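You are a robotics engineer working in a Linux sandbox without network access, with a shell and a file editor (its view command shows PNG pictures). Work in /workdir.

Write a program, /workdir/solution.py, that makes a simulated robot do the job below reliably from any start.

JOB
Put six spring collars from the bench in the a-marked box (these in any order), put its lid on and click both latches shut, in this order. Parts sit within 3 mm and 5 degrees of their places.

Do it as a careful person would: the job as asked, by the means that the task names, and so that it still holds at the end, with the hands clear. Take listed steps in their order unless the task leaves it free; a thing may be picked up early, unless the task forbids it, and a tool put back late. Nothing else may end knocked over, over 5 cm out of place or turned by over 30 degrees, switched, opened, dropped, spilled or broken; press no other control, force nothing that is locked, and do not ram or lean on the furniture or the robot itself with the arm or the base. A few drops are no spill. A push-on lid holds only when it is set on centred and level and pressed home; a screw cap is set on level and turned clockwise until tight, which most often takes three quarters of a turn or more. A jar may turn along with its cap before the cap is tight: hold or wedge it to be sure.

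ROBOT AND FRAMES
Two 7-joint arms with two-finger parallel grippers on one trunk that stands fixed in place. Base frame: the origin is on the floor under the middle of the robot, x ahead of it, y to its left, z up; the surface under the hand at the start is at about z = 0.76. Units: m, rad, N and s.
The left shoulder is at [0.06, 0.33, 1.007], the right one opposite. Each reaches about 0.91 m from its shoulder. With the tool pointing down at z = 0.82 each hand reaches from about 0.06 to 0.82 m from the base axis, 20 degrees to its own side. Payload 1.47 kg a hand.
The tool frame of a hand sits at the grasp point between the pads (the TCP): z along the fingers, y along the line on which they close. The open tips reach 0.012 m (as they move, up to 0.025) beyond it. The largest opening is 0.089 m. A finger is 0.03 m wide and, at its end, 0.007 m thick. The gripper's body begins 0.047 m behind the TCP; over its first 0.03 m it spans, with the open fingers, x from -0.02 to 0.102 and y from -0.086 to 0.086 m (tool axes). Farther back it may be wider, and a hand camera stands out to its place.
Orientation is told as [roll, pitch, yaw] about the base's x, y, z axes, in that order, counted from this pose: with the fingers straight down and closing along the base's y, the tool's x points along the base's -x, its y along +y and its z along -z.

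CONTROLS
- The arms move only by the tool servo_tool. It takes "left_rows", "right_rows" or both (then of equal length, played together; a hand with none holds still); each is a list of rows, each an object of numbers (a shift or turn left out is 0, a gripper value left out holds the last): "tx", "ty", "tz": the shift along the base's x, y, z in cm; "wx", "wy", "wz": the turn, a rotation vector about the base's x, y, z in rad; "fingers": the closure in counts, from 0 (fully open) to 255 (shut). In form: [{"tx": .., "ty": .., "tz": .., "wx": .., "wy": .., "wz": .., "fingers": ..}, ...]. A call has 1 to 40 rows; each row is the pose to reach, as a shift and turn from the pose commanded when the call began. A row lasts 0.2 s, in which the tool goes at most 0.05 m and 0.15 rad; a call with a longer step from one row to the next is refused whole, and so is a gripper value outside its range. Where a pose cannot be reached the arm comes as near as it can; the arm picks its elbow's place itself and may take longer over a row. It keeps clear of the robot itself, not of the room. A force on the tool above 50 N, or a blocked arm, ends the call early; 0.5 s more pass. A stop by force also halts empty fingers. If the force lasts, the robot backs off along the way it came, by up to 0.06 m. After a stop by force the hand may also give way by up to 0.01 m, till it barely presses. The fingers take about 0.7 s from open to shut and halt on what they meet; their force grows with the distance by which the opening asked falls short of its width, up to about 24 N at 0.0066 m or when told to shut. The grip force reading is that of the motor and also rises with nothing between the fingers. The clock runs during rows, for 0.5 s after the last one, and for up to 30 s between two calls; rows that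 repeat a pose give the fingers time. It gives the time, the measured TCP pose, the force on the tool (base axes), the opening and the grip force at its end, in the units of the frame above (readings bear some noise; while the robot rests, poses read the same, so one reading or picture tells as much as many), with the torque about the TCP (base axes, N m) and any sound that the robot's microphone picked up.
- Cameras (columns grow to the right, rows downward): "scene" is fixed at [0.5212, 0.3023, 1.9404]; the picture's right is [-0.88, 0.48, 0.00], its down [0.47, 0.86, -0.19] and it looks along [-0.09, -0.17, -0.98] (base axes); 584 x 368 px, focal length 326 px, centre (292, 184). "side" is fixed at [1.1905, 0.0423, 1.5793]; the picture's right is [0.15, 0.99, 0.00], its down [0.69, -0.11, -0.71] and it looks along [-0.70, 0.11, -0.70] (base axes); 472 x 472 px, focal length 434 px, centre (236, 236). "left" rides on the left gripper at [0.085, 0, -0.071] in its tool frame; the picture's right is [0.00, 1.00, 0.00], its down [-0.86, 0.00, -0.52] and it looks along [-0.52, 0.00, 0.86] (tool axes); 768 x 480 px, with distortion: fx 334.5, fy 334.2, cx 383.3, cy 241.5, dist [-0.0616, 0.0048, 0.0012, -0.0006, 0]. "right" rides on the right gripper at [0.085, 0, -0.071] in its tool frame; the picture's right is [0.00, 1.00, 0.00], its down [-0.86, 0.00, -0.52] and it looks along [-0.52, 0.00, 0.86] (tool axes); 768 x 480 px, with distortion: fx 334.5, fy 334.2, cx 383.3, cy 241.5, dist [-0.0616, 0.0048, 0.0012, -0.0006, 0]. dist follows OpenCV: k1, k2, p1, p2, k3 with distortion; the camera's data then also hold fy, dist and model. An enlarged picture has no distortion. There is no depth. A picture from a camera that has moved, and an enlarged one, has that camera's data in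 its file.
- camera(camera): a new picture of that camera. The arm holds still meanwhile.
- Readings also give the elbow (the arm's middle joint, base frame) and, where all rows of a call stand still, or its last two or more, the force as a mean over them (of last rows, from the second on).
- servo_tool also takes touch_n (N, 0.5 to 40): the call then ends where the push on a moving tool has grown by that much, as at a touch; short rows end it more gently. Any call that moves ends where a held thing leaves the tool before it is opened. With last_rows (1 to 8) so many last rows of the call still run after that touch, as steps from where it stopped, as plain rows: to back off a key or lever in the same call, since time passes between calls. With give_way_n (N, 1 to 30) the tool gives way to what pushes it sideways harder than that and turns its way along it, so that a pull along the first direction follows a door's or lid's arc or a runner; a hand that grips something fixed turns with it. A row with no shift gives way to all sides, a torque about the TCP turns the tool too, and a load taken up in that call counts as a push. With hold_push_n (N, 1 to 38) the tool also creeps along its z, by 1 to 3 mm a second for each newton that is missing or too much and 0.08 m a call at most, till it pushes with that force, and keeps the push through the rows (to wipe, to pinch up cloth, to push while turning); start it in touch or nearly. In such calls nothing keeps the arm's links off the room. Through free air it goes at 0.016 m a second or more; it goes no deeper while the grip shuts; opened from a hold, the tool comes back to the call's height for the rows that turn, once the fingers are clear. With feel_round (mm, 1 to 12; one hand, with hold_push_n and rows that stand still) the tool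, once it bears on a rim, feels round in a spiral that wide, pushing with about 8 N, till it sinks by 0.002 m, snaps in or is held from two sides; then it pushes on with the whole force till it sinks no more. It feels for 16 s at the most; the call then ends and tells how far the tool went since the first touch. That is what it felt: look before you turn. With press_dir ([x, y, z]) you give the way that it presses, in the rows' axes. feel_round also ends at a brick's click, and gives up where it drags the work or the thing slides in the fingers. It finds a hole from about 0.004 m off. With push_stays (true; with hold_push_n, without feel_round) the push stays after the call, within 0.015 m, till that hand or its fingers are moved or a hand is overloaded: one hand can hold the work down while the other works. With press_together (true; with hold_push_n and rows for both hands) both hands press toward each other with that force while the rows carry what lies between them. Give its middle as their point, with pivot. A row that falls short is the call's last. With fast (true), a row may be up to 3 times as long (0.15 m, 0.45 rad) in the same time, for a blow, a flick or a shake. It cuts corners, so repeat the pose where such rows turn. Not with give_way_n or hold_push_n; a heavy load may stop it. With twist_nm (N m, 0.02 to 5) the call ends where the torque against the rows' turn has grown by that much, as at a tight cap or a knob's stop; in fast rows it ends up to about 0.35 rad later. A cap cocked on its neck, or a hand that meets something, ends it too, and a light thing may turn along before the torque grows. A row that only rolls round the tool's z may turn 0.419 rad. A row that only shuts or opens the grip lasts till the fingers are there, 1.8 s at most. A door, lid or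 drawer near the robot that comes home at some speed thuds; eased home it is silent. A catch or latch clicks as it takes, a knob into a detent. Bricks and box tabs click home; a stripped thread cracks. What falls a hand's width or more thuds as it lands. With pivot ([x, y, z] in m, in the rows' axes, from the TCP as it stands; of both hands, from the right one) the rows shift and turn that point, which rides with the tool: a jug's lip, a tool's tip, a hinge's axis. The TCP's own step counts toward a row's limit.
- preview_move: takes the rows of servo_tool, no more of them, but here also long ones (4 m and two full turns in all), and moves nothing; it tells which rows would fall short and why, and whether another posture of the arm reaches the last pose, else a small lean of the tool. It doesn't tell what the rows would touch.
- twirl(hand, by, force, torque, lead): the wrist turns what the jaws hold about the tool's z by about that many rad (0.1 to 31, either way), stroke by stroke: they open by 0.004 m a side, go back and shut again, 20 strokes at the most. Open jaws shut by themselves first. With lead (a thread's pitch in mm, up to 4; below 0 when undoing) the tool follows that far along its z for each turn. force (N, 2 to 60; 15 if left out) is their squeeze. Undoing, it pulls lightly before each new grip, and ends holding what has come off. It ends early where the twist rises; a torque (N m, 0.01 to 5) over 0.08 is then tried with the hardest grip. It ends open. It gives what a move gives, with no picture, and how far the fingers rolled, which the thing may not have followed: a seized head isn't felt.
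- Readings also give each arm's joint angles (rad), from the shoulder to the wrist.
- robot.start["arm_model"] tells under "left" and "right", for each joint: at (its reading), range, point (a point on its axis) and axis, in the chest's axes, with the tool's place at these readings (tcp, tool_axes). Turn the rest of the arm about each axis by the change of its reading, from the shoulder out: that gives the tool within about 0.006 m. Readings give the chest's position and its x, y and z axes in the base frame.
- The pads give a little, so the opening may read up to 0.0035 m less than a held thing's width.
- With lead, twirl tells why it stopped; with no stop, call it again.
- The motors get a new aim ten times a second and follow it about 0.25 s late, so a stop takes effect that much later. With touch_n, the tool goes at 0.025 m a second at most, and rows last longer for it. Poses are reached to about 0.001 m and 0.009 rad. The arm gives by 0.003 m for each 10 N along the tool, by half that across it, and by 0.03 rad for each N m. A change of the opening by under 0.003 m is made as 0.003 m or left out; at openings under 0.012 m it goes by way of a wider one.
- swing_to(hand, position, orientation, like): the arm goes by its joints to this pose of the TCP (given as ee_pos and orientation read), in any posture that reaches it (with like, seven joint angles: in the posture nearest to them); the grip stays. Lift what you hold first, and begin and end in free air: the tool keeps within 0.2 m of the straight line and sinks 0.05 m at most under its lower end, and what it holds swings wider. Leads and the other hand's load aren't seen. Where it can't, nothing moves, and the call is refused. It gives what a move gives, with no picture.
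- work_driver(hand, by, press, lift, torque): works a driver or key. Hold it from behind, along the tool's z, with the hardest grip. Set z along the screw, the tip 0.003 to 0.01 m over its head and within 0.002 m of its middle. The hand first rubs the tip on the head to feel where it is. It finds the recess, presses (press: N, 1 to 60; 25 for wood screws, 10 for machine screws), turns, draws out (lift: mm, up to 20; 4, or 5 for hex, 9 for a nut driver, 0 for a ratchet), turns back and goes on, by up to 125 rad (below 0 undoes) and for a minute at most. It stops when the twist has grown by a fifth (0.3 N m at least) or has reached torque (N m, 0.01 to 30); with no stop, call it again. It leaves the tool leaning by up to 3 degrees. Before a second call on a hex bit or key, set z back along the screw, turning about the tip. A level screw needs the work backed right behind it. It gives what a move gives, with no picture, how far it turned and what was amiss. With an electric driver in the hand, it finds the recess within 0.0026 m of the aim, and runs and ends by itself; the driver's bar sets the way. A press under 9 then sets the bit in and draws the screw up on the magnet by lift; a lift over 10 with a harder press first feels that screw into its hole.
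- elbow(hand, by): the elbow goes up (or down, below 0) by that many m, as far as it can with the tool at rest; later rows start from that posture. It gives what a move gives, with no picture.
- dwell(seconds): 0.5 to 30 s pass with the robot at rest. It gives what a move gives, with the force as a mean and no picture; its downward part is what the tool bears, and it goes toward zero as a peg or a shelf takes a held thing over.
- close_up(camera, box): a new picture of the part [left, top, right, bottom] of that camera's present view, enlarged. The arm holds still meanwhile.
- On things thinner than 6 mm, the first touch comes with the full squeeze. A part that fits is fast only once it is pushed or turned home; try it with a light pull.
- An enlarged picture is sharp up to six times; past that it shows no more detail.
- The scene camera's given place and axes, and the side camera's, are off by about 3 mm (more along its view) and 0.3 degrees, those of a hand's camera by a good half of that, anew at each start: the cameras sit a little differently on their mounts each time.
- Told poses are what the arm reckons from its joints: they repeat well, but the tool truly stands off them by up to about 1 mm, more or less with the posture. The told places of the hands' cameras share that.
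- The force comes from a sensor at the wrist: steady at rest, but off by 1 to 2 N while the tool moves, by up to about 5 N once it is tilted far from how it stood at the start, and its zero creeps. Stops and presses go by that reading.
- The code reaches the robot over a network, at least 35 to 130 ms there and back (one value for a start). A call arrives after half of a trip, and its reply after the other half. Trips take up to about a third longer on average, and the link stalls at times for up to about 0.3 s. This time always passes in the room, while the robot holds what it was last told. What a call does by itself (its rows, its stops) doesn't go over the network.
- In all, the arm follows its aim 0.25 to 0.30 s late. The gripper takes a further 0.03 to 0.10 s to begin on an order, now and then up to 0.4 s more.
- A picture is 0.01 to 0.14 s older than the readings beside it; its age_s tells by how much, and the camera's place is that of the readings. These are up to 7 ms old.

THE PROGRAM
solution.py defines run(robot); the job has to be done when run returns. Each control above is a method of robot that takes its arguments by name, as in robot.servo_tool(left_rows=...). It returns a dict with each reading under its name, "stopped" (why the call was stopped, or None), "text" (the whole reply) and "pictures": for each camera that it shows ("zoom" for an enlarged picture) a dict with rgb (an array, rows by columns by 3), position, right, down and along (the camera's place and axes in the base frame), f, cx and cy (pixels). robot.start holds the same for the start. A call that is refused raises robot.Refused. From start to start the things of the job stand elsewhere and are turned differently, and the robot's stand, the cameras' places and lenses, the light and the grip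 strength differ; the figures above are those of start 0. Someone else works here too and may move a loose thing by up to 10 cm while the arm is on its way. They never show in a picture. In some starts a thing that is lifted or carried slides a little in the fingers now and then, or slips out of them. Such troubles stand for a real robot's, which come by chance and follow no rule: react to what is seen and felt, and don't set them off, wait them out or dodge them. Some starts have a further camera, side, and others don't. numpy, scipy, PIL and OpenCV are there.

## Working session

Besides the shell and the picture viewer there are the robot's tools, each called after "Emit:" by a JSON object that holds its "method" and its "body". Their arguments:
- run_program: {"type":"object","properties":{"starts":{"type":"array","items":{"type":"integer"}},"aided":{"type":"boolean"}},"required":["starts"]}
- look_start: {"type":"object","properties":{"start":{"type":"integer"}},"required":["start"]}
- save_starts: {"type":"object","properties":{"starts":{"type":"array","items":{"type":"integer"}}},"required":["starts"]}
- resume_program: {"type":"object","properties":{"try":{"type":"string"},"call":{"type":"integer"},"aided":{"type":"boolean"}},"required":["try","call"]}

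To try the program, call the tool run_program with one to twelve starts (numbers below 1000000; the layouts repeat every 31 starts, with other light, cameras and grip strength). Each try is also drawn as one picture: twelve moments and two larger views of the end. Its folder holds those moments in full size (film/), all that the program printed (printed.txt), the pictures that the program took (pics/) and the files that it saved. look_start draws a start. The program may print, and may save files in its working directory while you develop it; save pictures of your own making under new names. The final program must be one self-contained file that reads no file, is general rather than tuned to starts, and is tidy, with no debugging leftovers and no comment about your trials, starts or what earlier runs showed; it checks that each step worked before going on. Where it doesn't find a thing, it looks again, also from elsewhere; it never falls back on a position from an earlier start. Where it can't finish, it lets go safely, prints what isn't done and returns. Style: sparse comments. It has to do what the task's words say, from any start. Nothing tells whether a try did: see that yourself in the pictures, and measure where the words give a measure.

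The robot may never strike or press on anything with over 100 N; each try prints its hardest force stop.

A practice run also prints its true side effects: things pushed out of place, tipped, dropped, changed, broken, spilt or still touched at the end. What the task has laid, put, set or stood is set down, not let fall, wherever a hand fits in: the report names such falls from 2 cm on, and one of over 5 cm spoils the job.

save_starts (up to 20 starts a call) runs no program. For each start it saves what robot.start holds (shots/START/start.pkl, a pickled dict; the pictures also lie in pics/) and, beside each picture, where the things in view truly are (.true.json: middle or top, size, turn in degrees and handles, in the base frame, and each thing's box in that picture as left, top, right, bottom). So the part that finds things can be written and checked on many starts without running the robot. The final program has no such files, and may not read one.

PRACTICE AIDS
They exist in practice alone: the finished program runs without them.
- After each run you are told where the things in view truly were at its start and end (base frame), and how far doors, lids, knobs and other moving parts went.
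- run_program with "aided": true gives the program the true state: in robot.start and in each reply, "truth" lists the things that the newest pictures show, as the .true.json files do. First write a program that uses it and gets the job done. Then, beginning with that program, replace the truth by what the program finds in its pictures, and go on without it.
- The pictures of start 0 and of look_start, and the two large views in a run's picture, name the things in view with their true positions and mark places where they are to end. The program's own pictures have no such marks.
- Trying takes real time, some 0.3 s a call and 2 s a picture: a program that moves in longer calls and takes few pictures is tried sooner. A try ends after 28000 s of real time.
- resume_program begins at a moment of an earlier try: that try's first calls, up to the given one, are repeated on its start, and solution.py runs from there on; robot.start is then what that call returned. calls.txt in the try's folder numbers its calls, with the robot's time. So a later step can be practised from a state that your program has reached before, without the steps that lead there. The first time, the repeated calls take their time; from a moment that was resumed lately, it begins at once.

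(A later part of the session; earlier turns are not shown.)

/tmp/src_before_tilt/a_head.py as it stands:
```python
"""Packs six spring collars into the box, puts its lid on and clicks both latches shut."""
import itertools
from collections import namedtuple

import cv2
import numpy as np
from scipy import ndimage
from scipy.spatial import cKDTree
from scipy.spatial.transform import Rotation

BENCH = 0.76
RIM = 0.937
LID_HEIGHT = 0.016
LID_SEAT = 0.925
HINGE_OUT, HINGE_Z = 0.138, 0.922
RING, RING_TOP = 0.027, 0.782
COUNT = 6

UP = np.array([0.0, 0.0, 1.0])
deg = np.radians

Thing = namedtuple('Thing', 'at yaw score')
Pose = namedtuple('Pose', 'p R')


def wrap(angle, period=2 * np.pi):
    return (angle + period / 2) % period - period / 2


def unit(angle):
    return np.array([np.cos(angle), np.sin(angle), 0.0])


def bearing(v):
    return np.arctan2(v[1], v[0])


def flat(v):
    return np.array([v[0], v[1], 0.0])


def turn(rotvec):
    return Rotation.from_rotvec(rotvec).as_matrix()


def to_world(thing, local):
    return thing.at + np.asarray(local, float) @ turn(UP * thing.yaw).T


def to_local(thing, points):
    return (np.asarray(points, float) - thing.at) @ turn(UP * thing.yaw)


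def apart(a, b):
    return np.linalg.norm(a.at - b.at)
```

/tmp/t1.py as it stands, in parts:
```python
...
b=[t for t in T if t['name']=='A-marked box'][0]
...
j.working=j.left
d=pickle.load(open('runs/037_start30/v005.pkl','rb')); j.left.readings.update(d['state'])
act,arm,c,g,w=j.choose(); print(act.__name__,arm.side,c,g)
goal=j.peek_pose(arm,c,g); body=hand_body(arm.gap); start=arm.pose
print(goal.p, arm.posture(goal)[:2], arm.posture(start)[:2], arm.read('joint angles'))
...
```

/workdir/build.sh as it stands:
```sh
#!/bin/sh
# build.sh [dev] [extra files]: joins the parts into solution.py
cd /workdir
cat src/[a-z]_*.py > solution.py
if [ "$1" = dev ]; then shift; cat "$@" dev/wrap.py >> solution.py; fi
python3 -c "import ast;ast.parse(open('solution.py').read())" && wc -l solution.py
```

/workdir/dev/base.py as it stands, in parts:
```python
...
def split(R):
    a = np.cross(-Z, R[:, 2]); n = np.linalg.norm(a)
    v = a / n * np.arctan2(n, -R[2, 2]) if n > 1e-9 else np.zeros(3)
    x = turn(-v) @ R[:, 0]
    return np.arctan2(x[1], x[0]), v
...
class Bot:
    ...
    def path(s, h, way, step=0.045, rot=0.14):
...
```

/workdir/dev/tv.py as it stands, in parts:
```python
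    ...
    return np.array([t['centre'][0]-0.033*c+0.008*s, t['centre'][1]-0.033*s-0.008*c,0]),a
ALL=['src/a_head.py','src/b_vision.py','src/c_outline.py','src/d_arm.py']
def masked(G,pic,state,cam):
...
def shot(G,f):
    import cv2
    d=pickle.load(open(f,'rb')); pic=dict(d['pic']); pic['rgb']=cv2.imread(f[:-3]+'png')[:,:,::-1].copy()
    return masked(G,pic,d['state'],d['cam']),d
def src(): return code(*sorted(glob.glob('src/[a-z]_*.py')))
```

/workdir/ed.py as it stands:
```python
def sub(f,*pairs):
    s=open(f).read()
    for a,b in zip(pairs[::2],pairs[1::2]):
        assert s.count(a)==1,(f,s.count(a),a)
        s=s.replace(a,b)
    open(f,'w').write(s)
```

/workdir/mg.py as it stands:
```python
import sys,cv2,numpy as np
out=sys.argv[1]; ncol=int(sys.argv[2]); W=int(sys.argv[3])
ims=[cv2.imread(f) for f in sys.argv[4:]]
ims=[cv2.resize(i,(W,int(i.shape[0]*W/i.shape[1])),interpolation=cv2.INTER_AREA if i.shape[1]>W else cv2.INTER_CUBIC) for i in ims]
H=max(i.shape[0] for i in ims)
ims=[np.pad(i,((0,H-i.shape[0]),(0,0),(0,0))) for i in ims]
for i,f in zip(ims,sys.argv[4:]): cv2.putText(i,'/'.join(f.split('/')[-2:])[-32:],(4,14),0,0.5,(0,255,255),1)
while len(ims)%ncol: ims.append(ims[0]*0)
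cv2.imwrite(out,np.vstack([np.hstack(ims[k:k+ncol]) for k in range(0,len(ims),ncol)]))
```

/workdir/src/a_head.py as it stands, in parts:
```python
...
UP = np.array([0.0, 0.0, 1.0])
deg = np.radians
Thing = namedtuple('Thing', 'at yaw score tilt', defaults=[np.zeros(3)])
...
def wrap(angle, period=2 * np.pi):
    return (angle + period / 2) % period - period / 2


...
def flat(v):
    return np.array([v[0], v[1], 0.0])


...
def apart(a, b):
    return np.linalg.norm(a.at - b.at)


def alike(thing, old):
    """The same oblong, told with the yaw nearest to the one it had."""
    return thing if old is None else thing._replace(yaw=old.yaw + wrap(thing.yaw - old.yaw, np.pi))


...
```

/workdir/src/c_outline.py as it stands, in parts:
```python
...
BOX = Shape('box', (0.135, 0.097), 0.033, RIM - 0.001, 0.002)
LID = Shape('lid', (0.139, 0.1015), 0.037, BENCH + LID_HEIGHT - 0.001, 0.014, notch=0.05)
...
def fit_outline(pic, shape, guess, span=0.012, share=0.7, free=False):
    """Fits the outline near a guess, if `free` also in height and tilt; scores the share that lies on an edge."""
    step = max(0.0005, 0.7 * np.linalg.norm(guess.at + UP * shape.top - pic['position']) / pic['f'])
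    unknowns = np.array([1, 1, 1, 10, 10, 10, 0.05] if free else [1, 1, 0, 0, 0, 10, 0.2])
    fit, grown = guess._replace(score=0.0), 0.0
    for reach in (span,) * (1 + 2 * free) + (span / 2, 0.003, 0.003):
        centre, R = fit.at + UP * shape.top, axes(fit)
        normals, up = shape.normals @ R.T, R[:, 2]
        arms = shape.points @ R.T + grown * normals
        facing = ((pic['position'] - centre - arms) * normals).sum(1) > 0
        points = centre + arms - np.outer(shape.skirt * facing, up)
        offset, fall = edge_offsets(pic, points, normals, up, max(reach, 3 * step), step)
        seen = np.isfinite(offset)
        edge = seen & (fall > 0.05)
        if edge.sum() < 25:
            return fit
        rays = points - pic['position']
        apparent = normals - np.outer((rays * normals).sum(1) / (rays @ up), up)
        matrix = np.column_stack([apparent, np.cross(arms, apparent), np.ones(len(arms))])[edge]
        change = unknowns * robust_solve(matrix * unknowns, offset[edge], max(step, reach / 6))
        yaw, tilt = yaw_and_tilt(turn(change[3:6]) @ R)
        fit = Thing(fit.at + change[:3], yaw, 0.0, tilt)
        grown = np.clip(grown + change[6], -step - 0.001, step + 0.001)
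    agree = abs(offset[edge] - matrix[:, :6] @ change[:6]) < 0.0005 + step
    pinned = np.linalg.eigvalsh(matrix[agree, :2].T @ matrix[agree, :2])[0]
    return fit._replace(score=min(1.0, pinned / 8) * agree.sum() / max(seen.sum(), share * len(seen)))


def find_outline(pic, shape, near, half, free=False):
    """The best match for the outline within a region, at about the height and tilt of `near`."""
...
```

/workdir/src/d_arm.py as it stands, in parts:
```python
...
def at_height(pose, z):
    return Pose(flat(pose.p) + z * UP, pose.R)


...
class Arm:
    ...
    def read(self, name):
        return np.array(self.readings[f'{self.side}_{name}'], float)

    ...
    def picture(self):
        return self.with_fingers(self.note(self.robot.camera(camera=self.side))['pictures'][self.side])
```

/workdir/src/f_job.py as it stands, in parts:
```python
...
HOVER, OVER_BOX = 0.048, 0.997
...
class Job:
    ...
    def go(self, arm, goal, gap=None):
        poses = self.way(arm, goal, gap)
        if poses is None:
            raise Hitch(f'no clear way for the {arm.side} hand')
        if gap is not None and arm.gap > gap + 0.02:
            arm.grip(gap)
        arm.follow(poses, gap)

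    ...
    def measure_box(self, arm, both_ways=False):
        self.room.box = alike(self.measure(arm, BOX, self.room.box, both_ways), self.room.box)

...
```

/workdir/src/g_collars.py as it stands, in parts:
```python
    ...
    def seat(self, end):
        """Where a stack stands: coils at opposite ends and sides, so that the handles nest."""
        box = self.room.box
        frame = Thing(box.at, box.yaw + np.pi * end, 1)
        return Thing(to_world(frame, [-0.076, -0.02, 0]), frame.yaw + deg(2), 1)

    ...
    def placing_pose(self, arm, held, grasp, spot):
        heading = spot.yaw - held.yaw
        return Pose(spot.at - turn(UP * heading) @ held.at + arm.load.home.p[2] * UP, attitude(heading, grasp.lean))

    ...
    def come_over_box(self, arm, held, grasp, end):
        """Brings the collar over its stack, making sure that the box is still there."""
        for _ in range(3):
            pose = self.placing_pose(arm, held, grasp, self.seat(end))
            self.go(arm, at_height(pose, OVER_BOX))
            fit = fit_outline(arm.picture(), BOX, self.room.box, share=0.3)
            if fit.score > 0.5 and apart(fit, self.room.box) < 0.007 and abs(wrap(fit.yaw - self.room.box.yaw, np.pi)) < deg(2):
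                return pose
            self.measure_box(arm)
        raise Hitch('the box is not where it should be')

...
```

```bash
cd /workdir; python mg.py /tmp/m.png 2 640 runs/038_start4/v057.png runs/038_start4/v060.png runs/038_start4/v063.png runs/038_start4/v005.png; cat > /tmp/t2.py <<'EOF'
import sys; sys.path.insert(0,'dev')
from tv import *
G=src(); globals().update(G)
box=Thing(np.array([0.543,0.105,0]),np.radians(-26),1)
for n in (5,57,60,63,66,69):
    pic,d=shot(G,f'runs/038_start4/v{n:03d}.pkl')
    f=fit_outline(pic,BOX,box); g=find_outline(pic,BOX,box,(0.12,0.12))
    print(n,(f.at-box.at).round(4),round(np.degrees(f.yaw),1),round(f.score,2),'|',(g.at-box.at).round(4),round(np.degrees(g.yaw),1),round(g.score,2))
EOF
python /tmp/t2.py
```

```text
5 [0.0024 0.0002 0.    ] -26.0 1.0 | [0.0024 0.0002 0.    ] 154.0 1.0
57 [0.0026 0.0006 0.    ] -26.1 0.0 | [ 0.0916 -0.1269  0.    ] 113.6 0.24
60 [ 0.0017 -0.001   0.    ] -26.1 0.56 | [-0.0188  0.0488  0.    ] 63.9 0.61
63 [ 0.0022 -0.0021  0.    ] -26.1 0.03 | [-0.0501 -0.015   0.    ] 64.0 0.55
66 [ 0.0029 -0.0007  0.    ] -26.0 0.67 | [ 0.0029 -0.0007  0.    ] 154.0 0.68
69 [ 0.0019 -0.0013  0.    ] -26.1 0.36 | [-0.02    0.0482  0.    ] 64.0 0.57
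```

View /tmp/m.png

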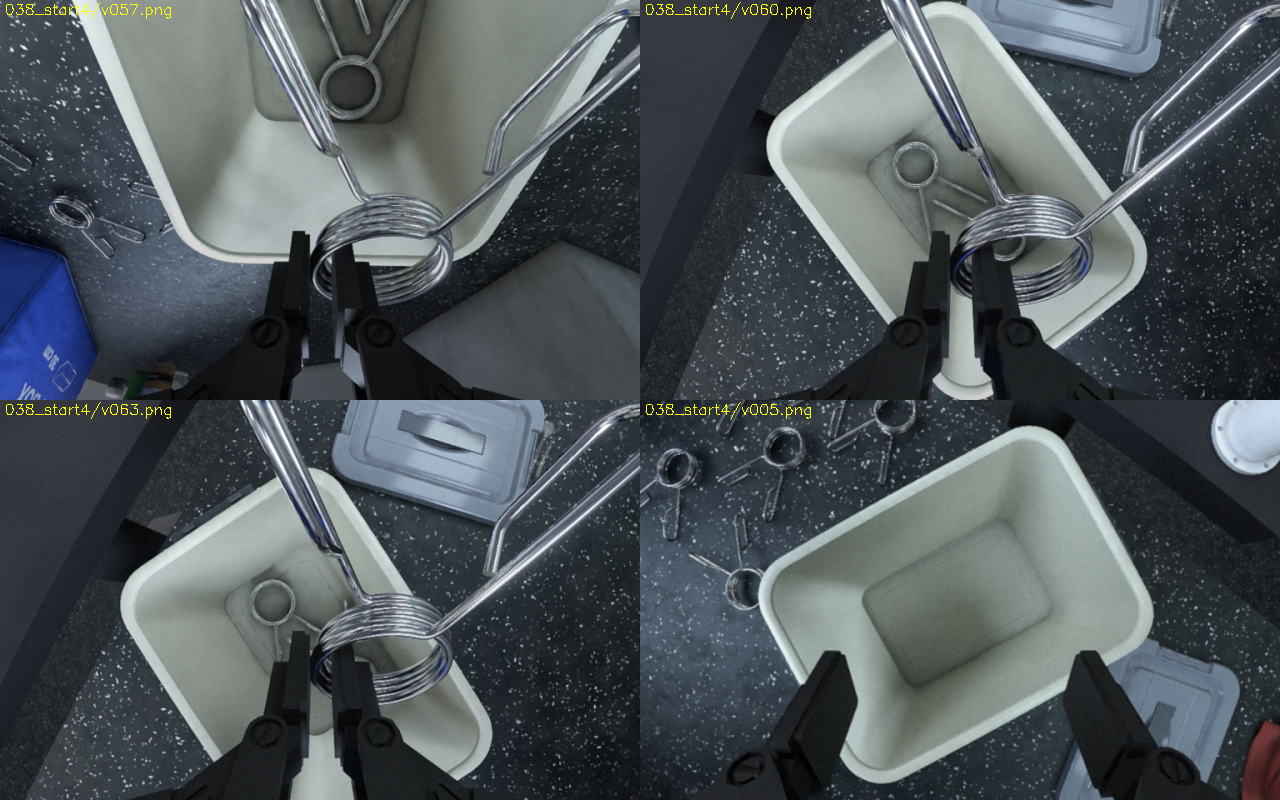

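```bash
cd /workdir; cat > dev/t_box.py <<'EOF'
from tv import *
import re
G=src(); globals().update(G)
rows=[]
for run in sorted(glob.glob('runs/03[78]_*')):
    L=open(run+'/log.txt').read().split('\n'); box=None; res={}
    for i,l in enumerate(L):
        m=re.search(r"\('BOX', ([-\d.]+), ([-\d.]+), [-\d.]+, ([-\d.]+)",l)
        if m: box=Thing(np.array([float(m[1]),float(m[2]),0]),np.radians(float(m[3])),1)
        m=re.match(r"(\d+) [\d.]+ picture<(come_over_box|look_down<measure<measure_box|confirm_covered_box<flick|confirm_covered_box<pinch)\S* (left|right)",l)
        if m and not ('turn_box' in ''.join(L[:i]) and 'confirm' in m[2]):
            pic,d=shot(G,f'{run}/v{int(m[1]):03d}.pkl')
            lid='confirm' in m[2]; g=box._replace(at=box.at+0.165*UP*lid)
            f=fit_outline(pic,LID if lid else BOX,g,share=0.7 if 'measure' in m[2] else 0.3)
            res.setdefault((m[2][-5:],m[3][0]),[]).append((f.score,1000*apart(f,g)))
    print(run[5:],' '.join('%s%s n%d s%.2f e%.1f |'%(*k,len(v),min(x[0] for x in v),max(x[1] for x in v)) for k,v in sorted(res.items())))
EOF
python dev/t_box.py; python - <<'EOF'
from ed import sub
sub('src/c_outline.py',"""    unknowns = np.array([1, 1, 1, 10, 10, 10, 0.05] if free else [1, 1, 0, 0, 0, 10, 0.2])
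""","""    unknowns = np.array([1, 1, 1, 10, 10, 10, 0.05] if free else [1, 1, 0.3 * (step < 0.001), 0, 0, 10, 0.1])
""",
"""        fit = Thing(fit.at + change[:3], yaw, 0.0, tilt)
""","""        if not free:
            change[2] = np.clip(change[2], *(guess.at[2] - fit.at[2] + np.array([-0.006, 0.006])))
        fit = Thing(fit.at + change[:3], yaw, 0.0, tilt)
""",
"""        if edge.sum() < 25:
            return fit
""","""        if edge.sum() < 25:
            return guess._replace(score=0.0)
""",
"""    return fit._replace(score=min(1.0, pinned / 8) * agree.sum() / max(seen.sum(), share * len(seen)))
""","""    return fit._replace(at=fit.at if free else flat(fit.at) + guess.at[2] * UP,
                        score=min(1.0, pinned / 8) * agree.sum() / max(seen.sum(), share * len(seen)))
""")
EOF
echo; python dev/t_box.py; python /tmp/t2.py
```

```text
037_start15 e_boxl n3 s0.87 e2.1 | flickr n2 s0.53 e7.7 | pinchl n1 s0.84 e1.7 | pinchr n1 s0.97 e0.6 | r_boxl n6 s0.87 e2.0 |
037_start16 e_boxl n3 s0.89 e2.3 | flickl n1 s0.77 e3.6 | pinchl n1 s1.00 e1.6 | r_boxl n6 s0.88 e1.5 |
037_start25 e_boxl n3 s0.84 e2.2 | flickl n2 s0.56 e4.4 | pinchl n1 s1.00 e2.3 | r_boxl n6 s0.89 e1.7 |
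037_start30 e_boxl n1 s0.88 e2.1 |
038_start10 e_boxl n3 s0.96 e2.2 | flickl n2 s0.87 e1.7 | pinchl n2 s0.92 e1.1 | r_boxl n3 s0.88 e2.8 | r_boxr n3 s0.79 e1.7 |
038_start11 e_boxl n5 s0.96 e3.0 | flickl n2 s0.74 e10.0 | pinchl n2 s0.80 e3.3 | r_boxl n6 s0.89 e4.4 |
038_start12 e_boxl n3 s1.00 e2.1 | flickl n1 s0.76 e5.7 | flickr n1 s0.86 e5.6 | pinchl n1 s1.00 e1.3 | pinchr n1 s1.00 e0.8 | r_boxl n3 s0.91 e2.0 | r_boxr n3 s0.89 e3.0 |
038_start2 e_boxl n3 s0.81 e3.3 | flickl n2 s0.85 e6.7 | pinchl n2 s1.00 e2.0 | r_boxl n6 s0.86 e2.3 |
038_start30 e_boxl n5 s0.86 e2.0 | flickl n1 s0.86 e4.8 | pinchl n1 s1.00 e1.6 | r_boxl n2 s0.85 e1.6 | r_boxr n4 s0.90 e1.9 |
038_start4 e_boxl n1 s1.00 e2.4 | e_boxr n41 s0.00 e3.3 | r_boxl n2 s0.89 e2.5 | r_boxr n14 s-0.00 e2.9 |
038_start7 e_boxl n3 s0.84 e2.2 | flickl n2 s0.85 e5.7 | pinchl n2 s0.89 e1.4 | r_boxl n6 s0.80 e1.3 |
038_start9 e_boxl n3 s0.88 e3.1 | flickl n2 s0.41 e5.4 | pinchl n2 s1.00 e0.8 | r_boxl n3 s0.85 e2.1 | r_boxr n3 s0.86 e0.6 |

037_start15 e_boxl n3 s1.00 e1.6 | flickr n2 s0.53 e9.0 | pinchl n1 s1.00 e2.0 | pinchr n1 s0.94 e1.6 | r_boxl n6 s0.84 e2.0 |
037_start16 e_boxl n3 s1.00 e1.6 | flickl n1 s0.85 e0.8 | pinchl n1 s1.00 e2.8 | r_boxl n6 s0.89 e2.2 |
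037_start25 e_boxl n3 s0.97 e1.9 | flickl n2 s0.55 e5.1 | pinchl n1 s1.00 e1.2 | r_boxl n6 s0.86 e2.0 |
037_start30 e_boxl n1 s0.96 e1.6 |
038_start10 e_boxl n3 s0.97 e2.3 | flickl n2 s0.92 e2.7 | pinchl n2 s0.92 e1.8 | r_boxl n3 s0.86 e1.8 | r_boxr n3 s0.80 e1.7 |
038_start11 e_boxl n5 s0.95 e3.0 | flickl n2 s0.80 e2.8 | pinchl n2 s0.80 e3.8 | r_boxl n6 s0.89 e4.7 |
038_start12 e_boxl n3 s1.00 e2.2 | flickl n1 s0.76 e10.0 | flickr n1 s0.91 e2.1 | pinchl n1 s1.00 e1.2 | pinchr n1 s1.00 e1.3 | r_boxl n3 s0.91 e2.1 | r_boxr n3 s0.90 e3.2 |
038_start2 e_boxl n3 s0.87 e2.8 | flickl n2 s0.85 e3.9 | pinchl n2 s1.00 e1.8 | r_boxl n6 s0.86 e1.8 |
038_start30 e_boxl n5 s0.94 e2.1 | flickl n1 s0.87 e3.9 | pinchl n1 s1.00 e2.5 | r_boxl n2 s0.85 e1.7 | r_boxr n4 s0.91 e2.3 |
038_start4 e_boxl n1 s1.00 e2.3 | e_boxr n41 s0.78 e3.2 | r_boxl n2 s0.91 e2.2 | r_boxr n14 s0.83 e1.9 |
038_start7 e_boxl n3 s0.99 e1.4 | flickl n2 s0.86 e7.6 | pinchl n2 s0.92 e2.2 | r_boxl n6 s0.82 e1.7 |
038_start9 e_boxl n3 s0.98 e2.3 | flickl n2 s0.84 e1.9 | pinchl n2 s1.00 e2.4 | r_boxl n3 s0.90 e2.8 | r_boxr n3 s0.86 e1.3 |
5 [0.0023 0.0003 0.    ] -26.0 1.0 | [0.0023 0.0003 0.    ] 154.0 1.0
57 [-0.0001  0.0014  0.    ] -26.1 0.52 | [0.0457 0.0148 0.    ] 63.7 0.43
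60 [ 0.0018 -0.001   0.    ] -26.0 0.97 | [ 0.0018 -0.001   0.    ] 154.0 0.96
63 [ 0.0024 -0.0017  0.    ] -26.1 0.78 | [ 0.0023 -0.0018  0.    ] 153.9 0.81
66 [ 0.0027 -0.0009  0.    ] -26.0 0.83 | [ 0.0028 -0.0009  0.    ] 154.0 0.83
69 [ 0.002  -0.0013  0.    ] -26.0 0.97 | [ 0.002  -0.0013  0.    ] 154.0 0.97
```

```bash
cd /workdir; python - <<'EOF'
from ed import sub
sub('src/g_collars.py',"""        for _ in range(3):
            pose = self.placing_pose(arm, held, grasp, self.seat(end))
            self.go(arm, at_height(pose, OVER_BOX))
            fit = fit_outline(arm.picture(), BOX, self.room.box, share=0.3)
            if fit.score > 0.5 and apart(fit, self.room.box) < 0.007 and abs(wrap(fit.yaw - self.room.box.yaw, np.pi)) < deg(2):
                return pose
            self.measure_box(arm)
""","""        before = None
        for _ in range(3):
            box, pose = self.room.box, self.placing_pose(arm, held, grasp, self.seat(end))
            self.go(arm, at_height(pose, OVER_BOX))
            fit = fit_outline(arm.picture(), BOX, box, share=0.3)
            if (fit.score > 0.5 and coincide(fit, box, 0.007)) or (before and coincide(before, box, 0.005)):
                return pose
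            before = box
            self.measure_box(arm)
""")
sub('src/a_head.py',"""def alike(""","""def coincide(a, b, within):
    return apart(a, b) < within and abs(wrap(a.yaw - b.yaw, np.pi)) < within / 0.2


def alike(""")
EOF
sed -i 's/^i=30/i=int(sys.argv[1])/; s#runs/037_start30/v005.pkl#runs/038_start%d/v005.pkl#; s#v005.pkl., *.rb.)#v005.pkl'"'"'%i,'"'"'rb'"'"')#; s/hand_body(arm.gap)/hand_body(COIL_GAP)/' /tmp/t1.py; python /tmp/t1.py 10 | sed 's/np.float64//g'; python /tmp/t1.py 30| sed 's/np.float64//g'
```

```text
pack left Thing(at=array([ 0.377, -0.118,  0.   ]), yaw=(0.0), score=1, tilt=array([0., 0., 0.])) Grasp(twist=(-0.19198621771937624), lean=(-0.20943951023931956), side=-1)
[ 0.38398736 -0.09439965  0.83908329] ((0.14267422262273022), (0.5969172515437227)) ((0.06179031644348165), (-2.53232652674063)) [ 0.499  0.443 -0.382  1.276  0.419  1.93  -2.628]
[(0.07499963269154786), (0.012387292043844728)] 0.012387292043844728
None False True -0.03129150160655625 [(-0.021), (-0.02), (-0.021), (-0.019), (-0.012), (-0.0), (0.012), (0.012)]
None True False -0.03234846909109424 [(-0.018), (-0.021), (-0.017), (-0.009), (-0.004), (0.004), (0.012), (0.012)]
0.94 False True -0.0002023878455068573 [(0.004), (0.006), (0.018), (0.027), (0.031), (0.011), (0.008), (0.012)]
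0.94 True False 0.0007233612639532261 [(0.013), (0.014), (0.021), (0.032), (0.031), (0.011), (0.008), (0.012)]
1.05 False True 0.007717774730255089 [(0.085), (0.086), (0.051), (0.042), (0.036), (0.014), (0.008), (0.012)]
1.05 True False 0.007717774730255089 [(0.085), (0.086), (0.051), (0.042), (0.036), (0.014), (0.008), (0.012)]
1.12 False True 0.007717774730255089 [(0.121), (0.086), (0.05), (0.042), (0.035), (0.014), (0.008), (0.012)]
1.12 True False 0.007717774730255089 [(0.121), (0.086), (0.05), (0.042), (0.035), (0.014), (0.008), (0.012)]
pack left Thing(at=array([ 0.377, -0.118,  0.   ]), yaw=(0.0), score=1, tilt=array([0., 0., 0.])) Grasp(twist=(-0.19198621771937624), lean=(-0.20943951023931956), side=-1)
[ 0.38398736 -0.09439965  0.83908329] ((0.14279595557636904), (0.5969345358621942)) ((0.010385938649516424), (-2.2320268121434306)) [ 0.368  0.771 -0.218  0.752  0.552  2.011 -2.288]
[(0.07459918365394591), (0.013545044725571078)] 0.013545044725571078
None False True -0.03356555050727206 [(-0.024), (-0.024), (-0.024), (-0.029), (-0.017), (-0.001), (0.014), (0.014)]
None True False -0.03231356270655683 [(-0.019), (-0.024), (-0.019), (-0.015), (-0.009), (0.002), (0.014), (0.014)]
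0.94 False True 0.00021298995904369886 [(0.0), (0.007), (0.018), (0.027), (0.031), (0.011), (0.005), (0.014)]
0.94 True False 0.0025427594023190725 [(0.011), (0.016), (0.022), (0.03), (0.031), (0.011), (0.005), (0.014)]
1.05 False True 0.004748222040355032 [(0.085), (0.086), (0.051), (0.04), (0.036), (0.011), (0.005), (0.014)]
1.05 True False 0.004748222040355032 [(0.085), (0.086), (0.051), (0.04), (0.036), (0.011), (0.005), (0.014)]
1.12 False True 0.004748222040355032 [(0.121), (0.086), (0.05), (0.04), (0.035), (0.011), (0.005), (0.014)]
1.12 True False 0.004748222040355032 [(0.121), (0.086), (0.05), (0.04), (0.035), (0.011), (0.005), (0.014)]
```

```bash
cd /workdir; ./build.sh dev
```

```text
1443 solution.py
```

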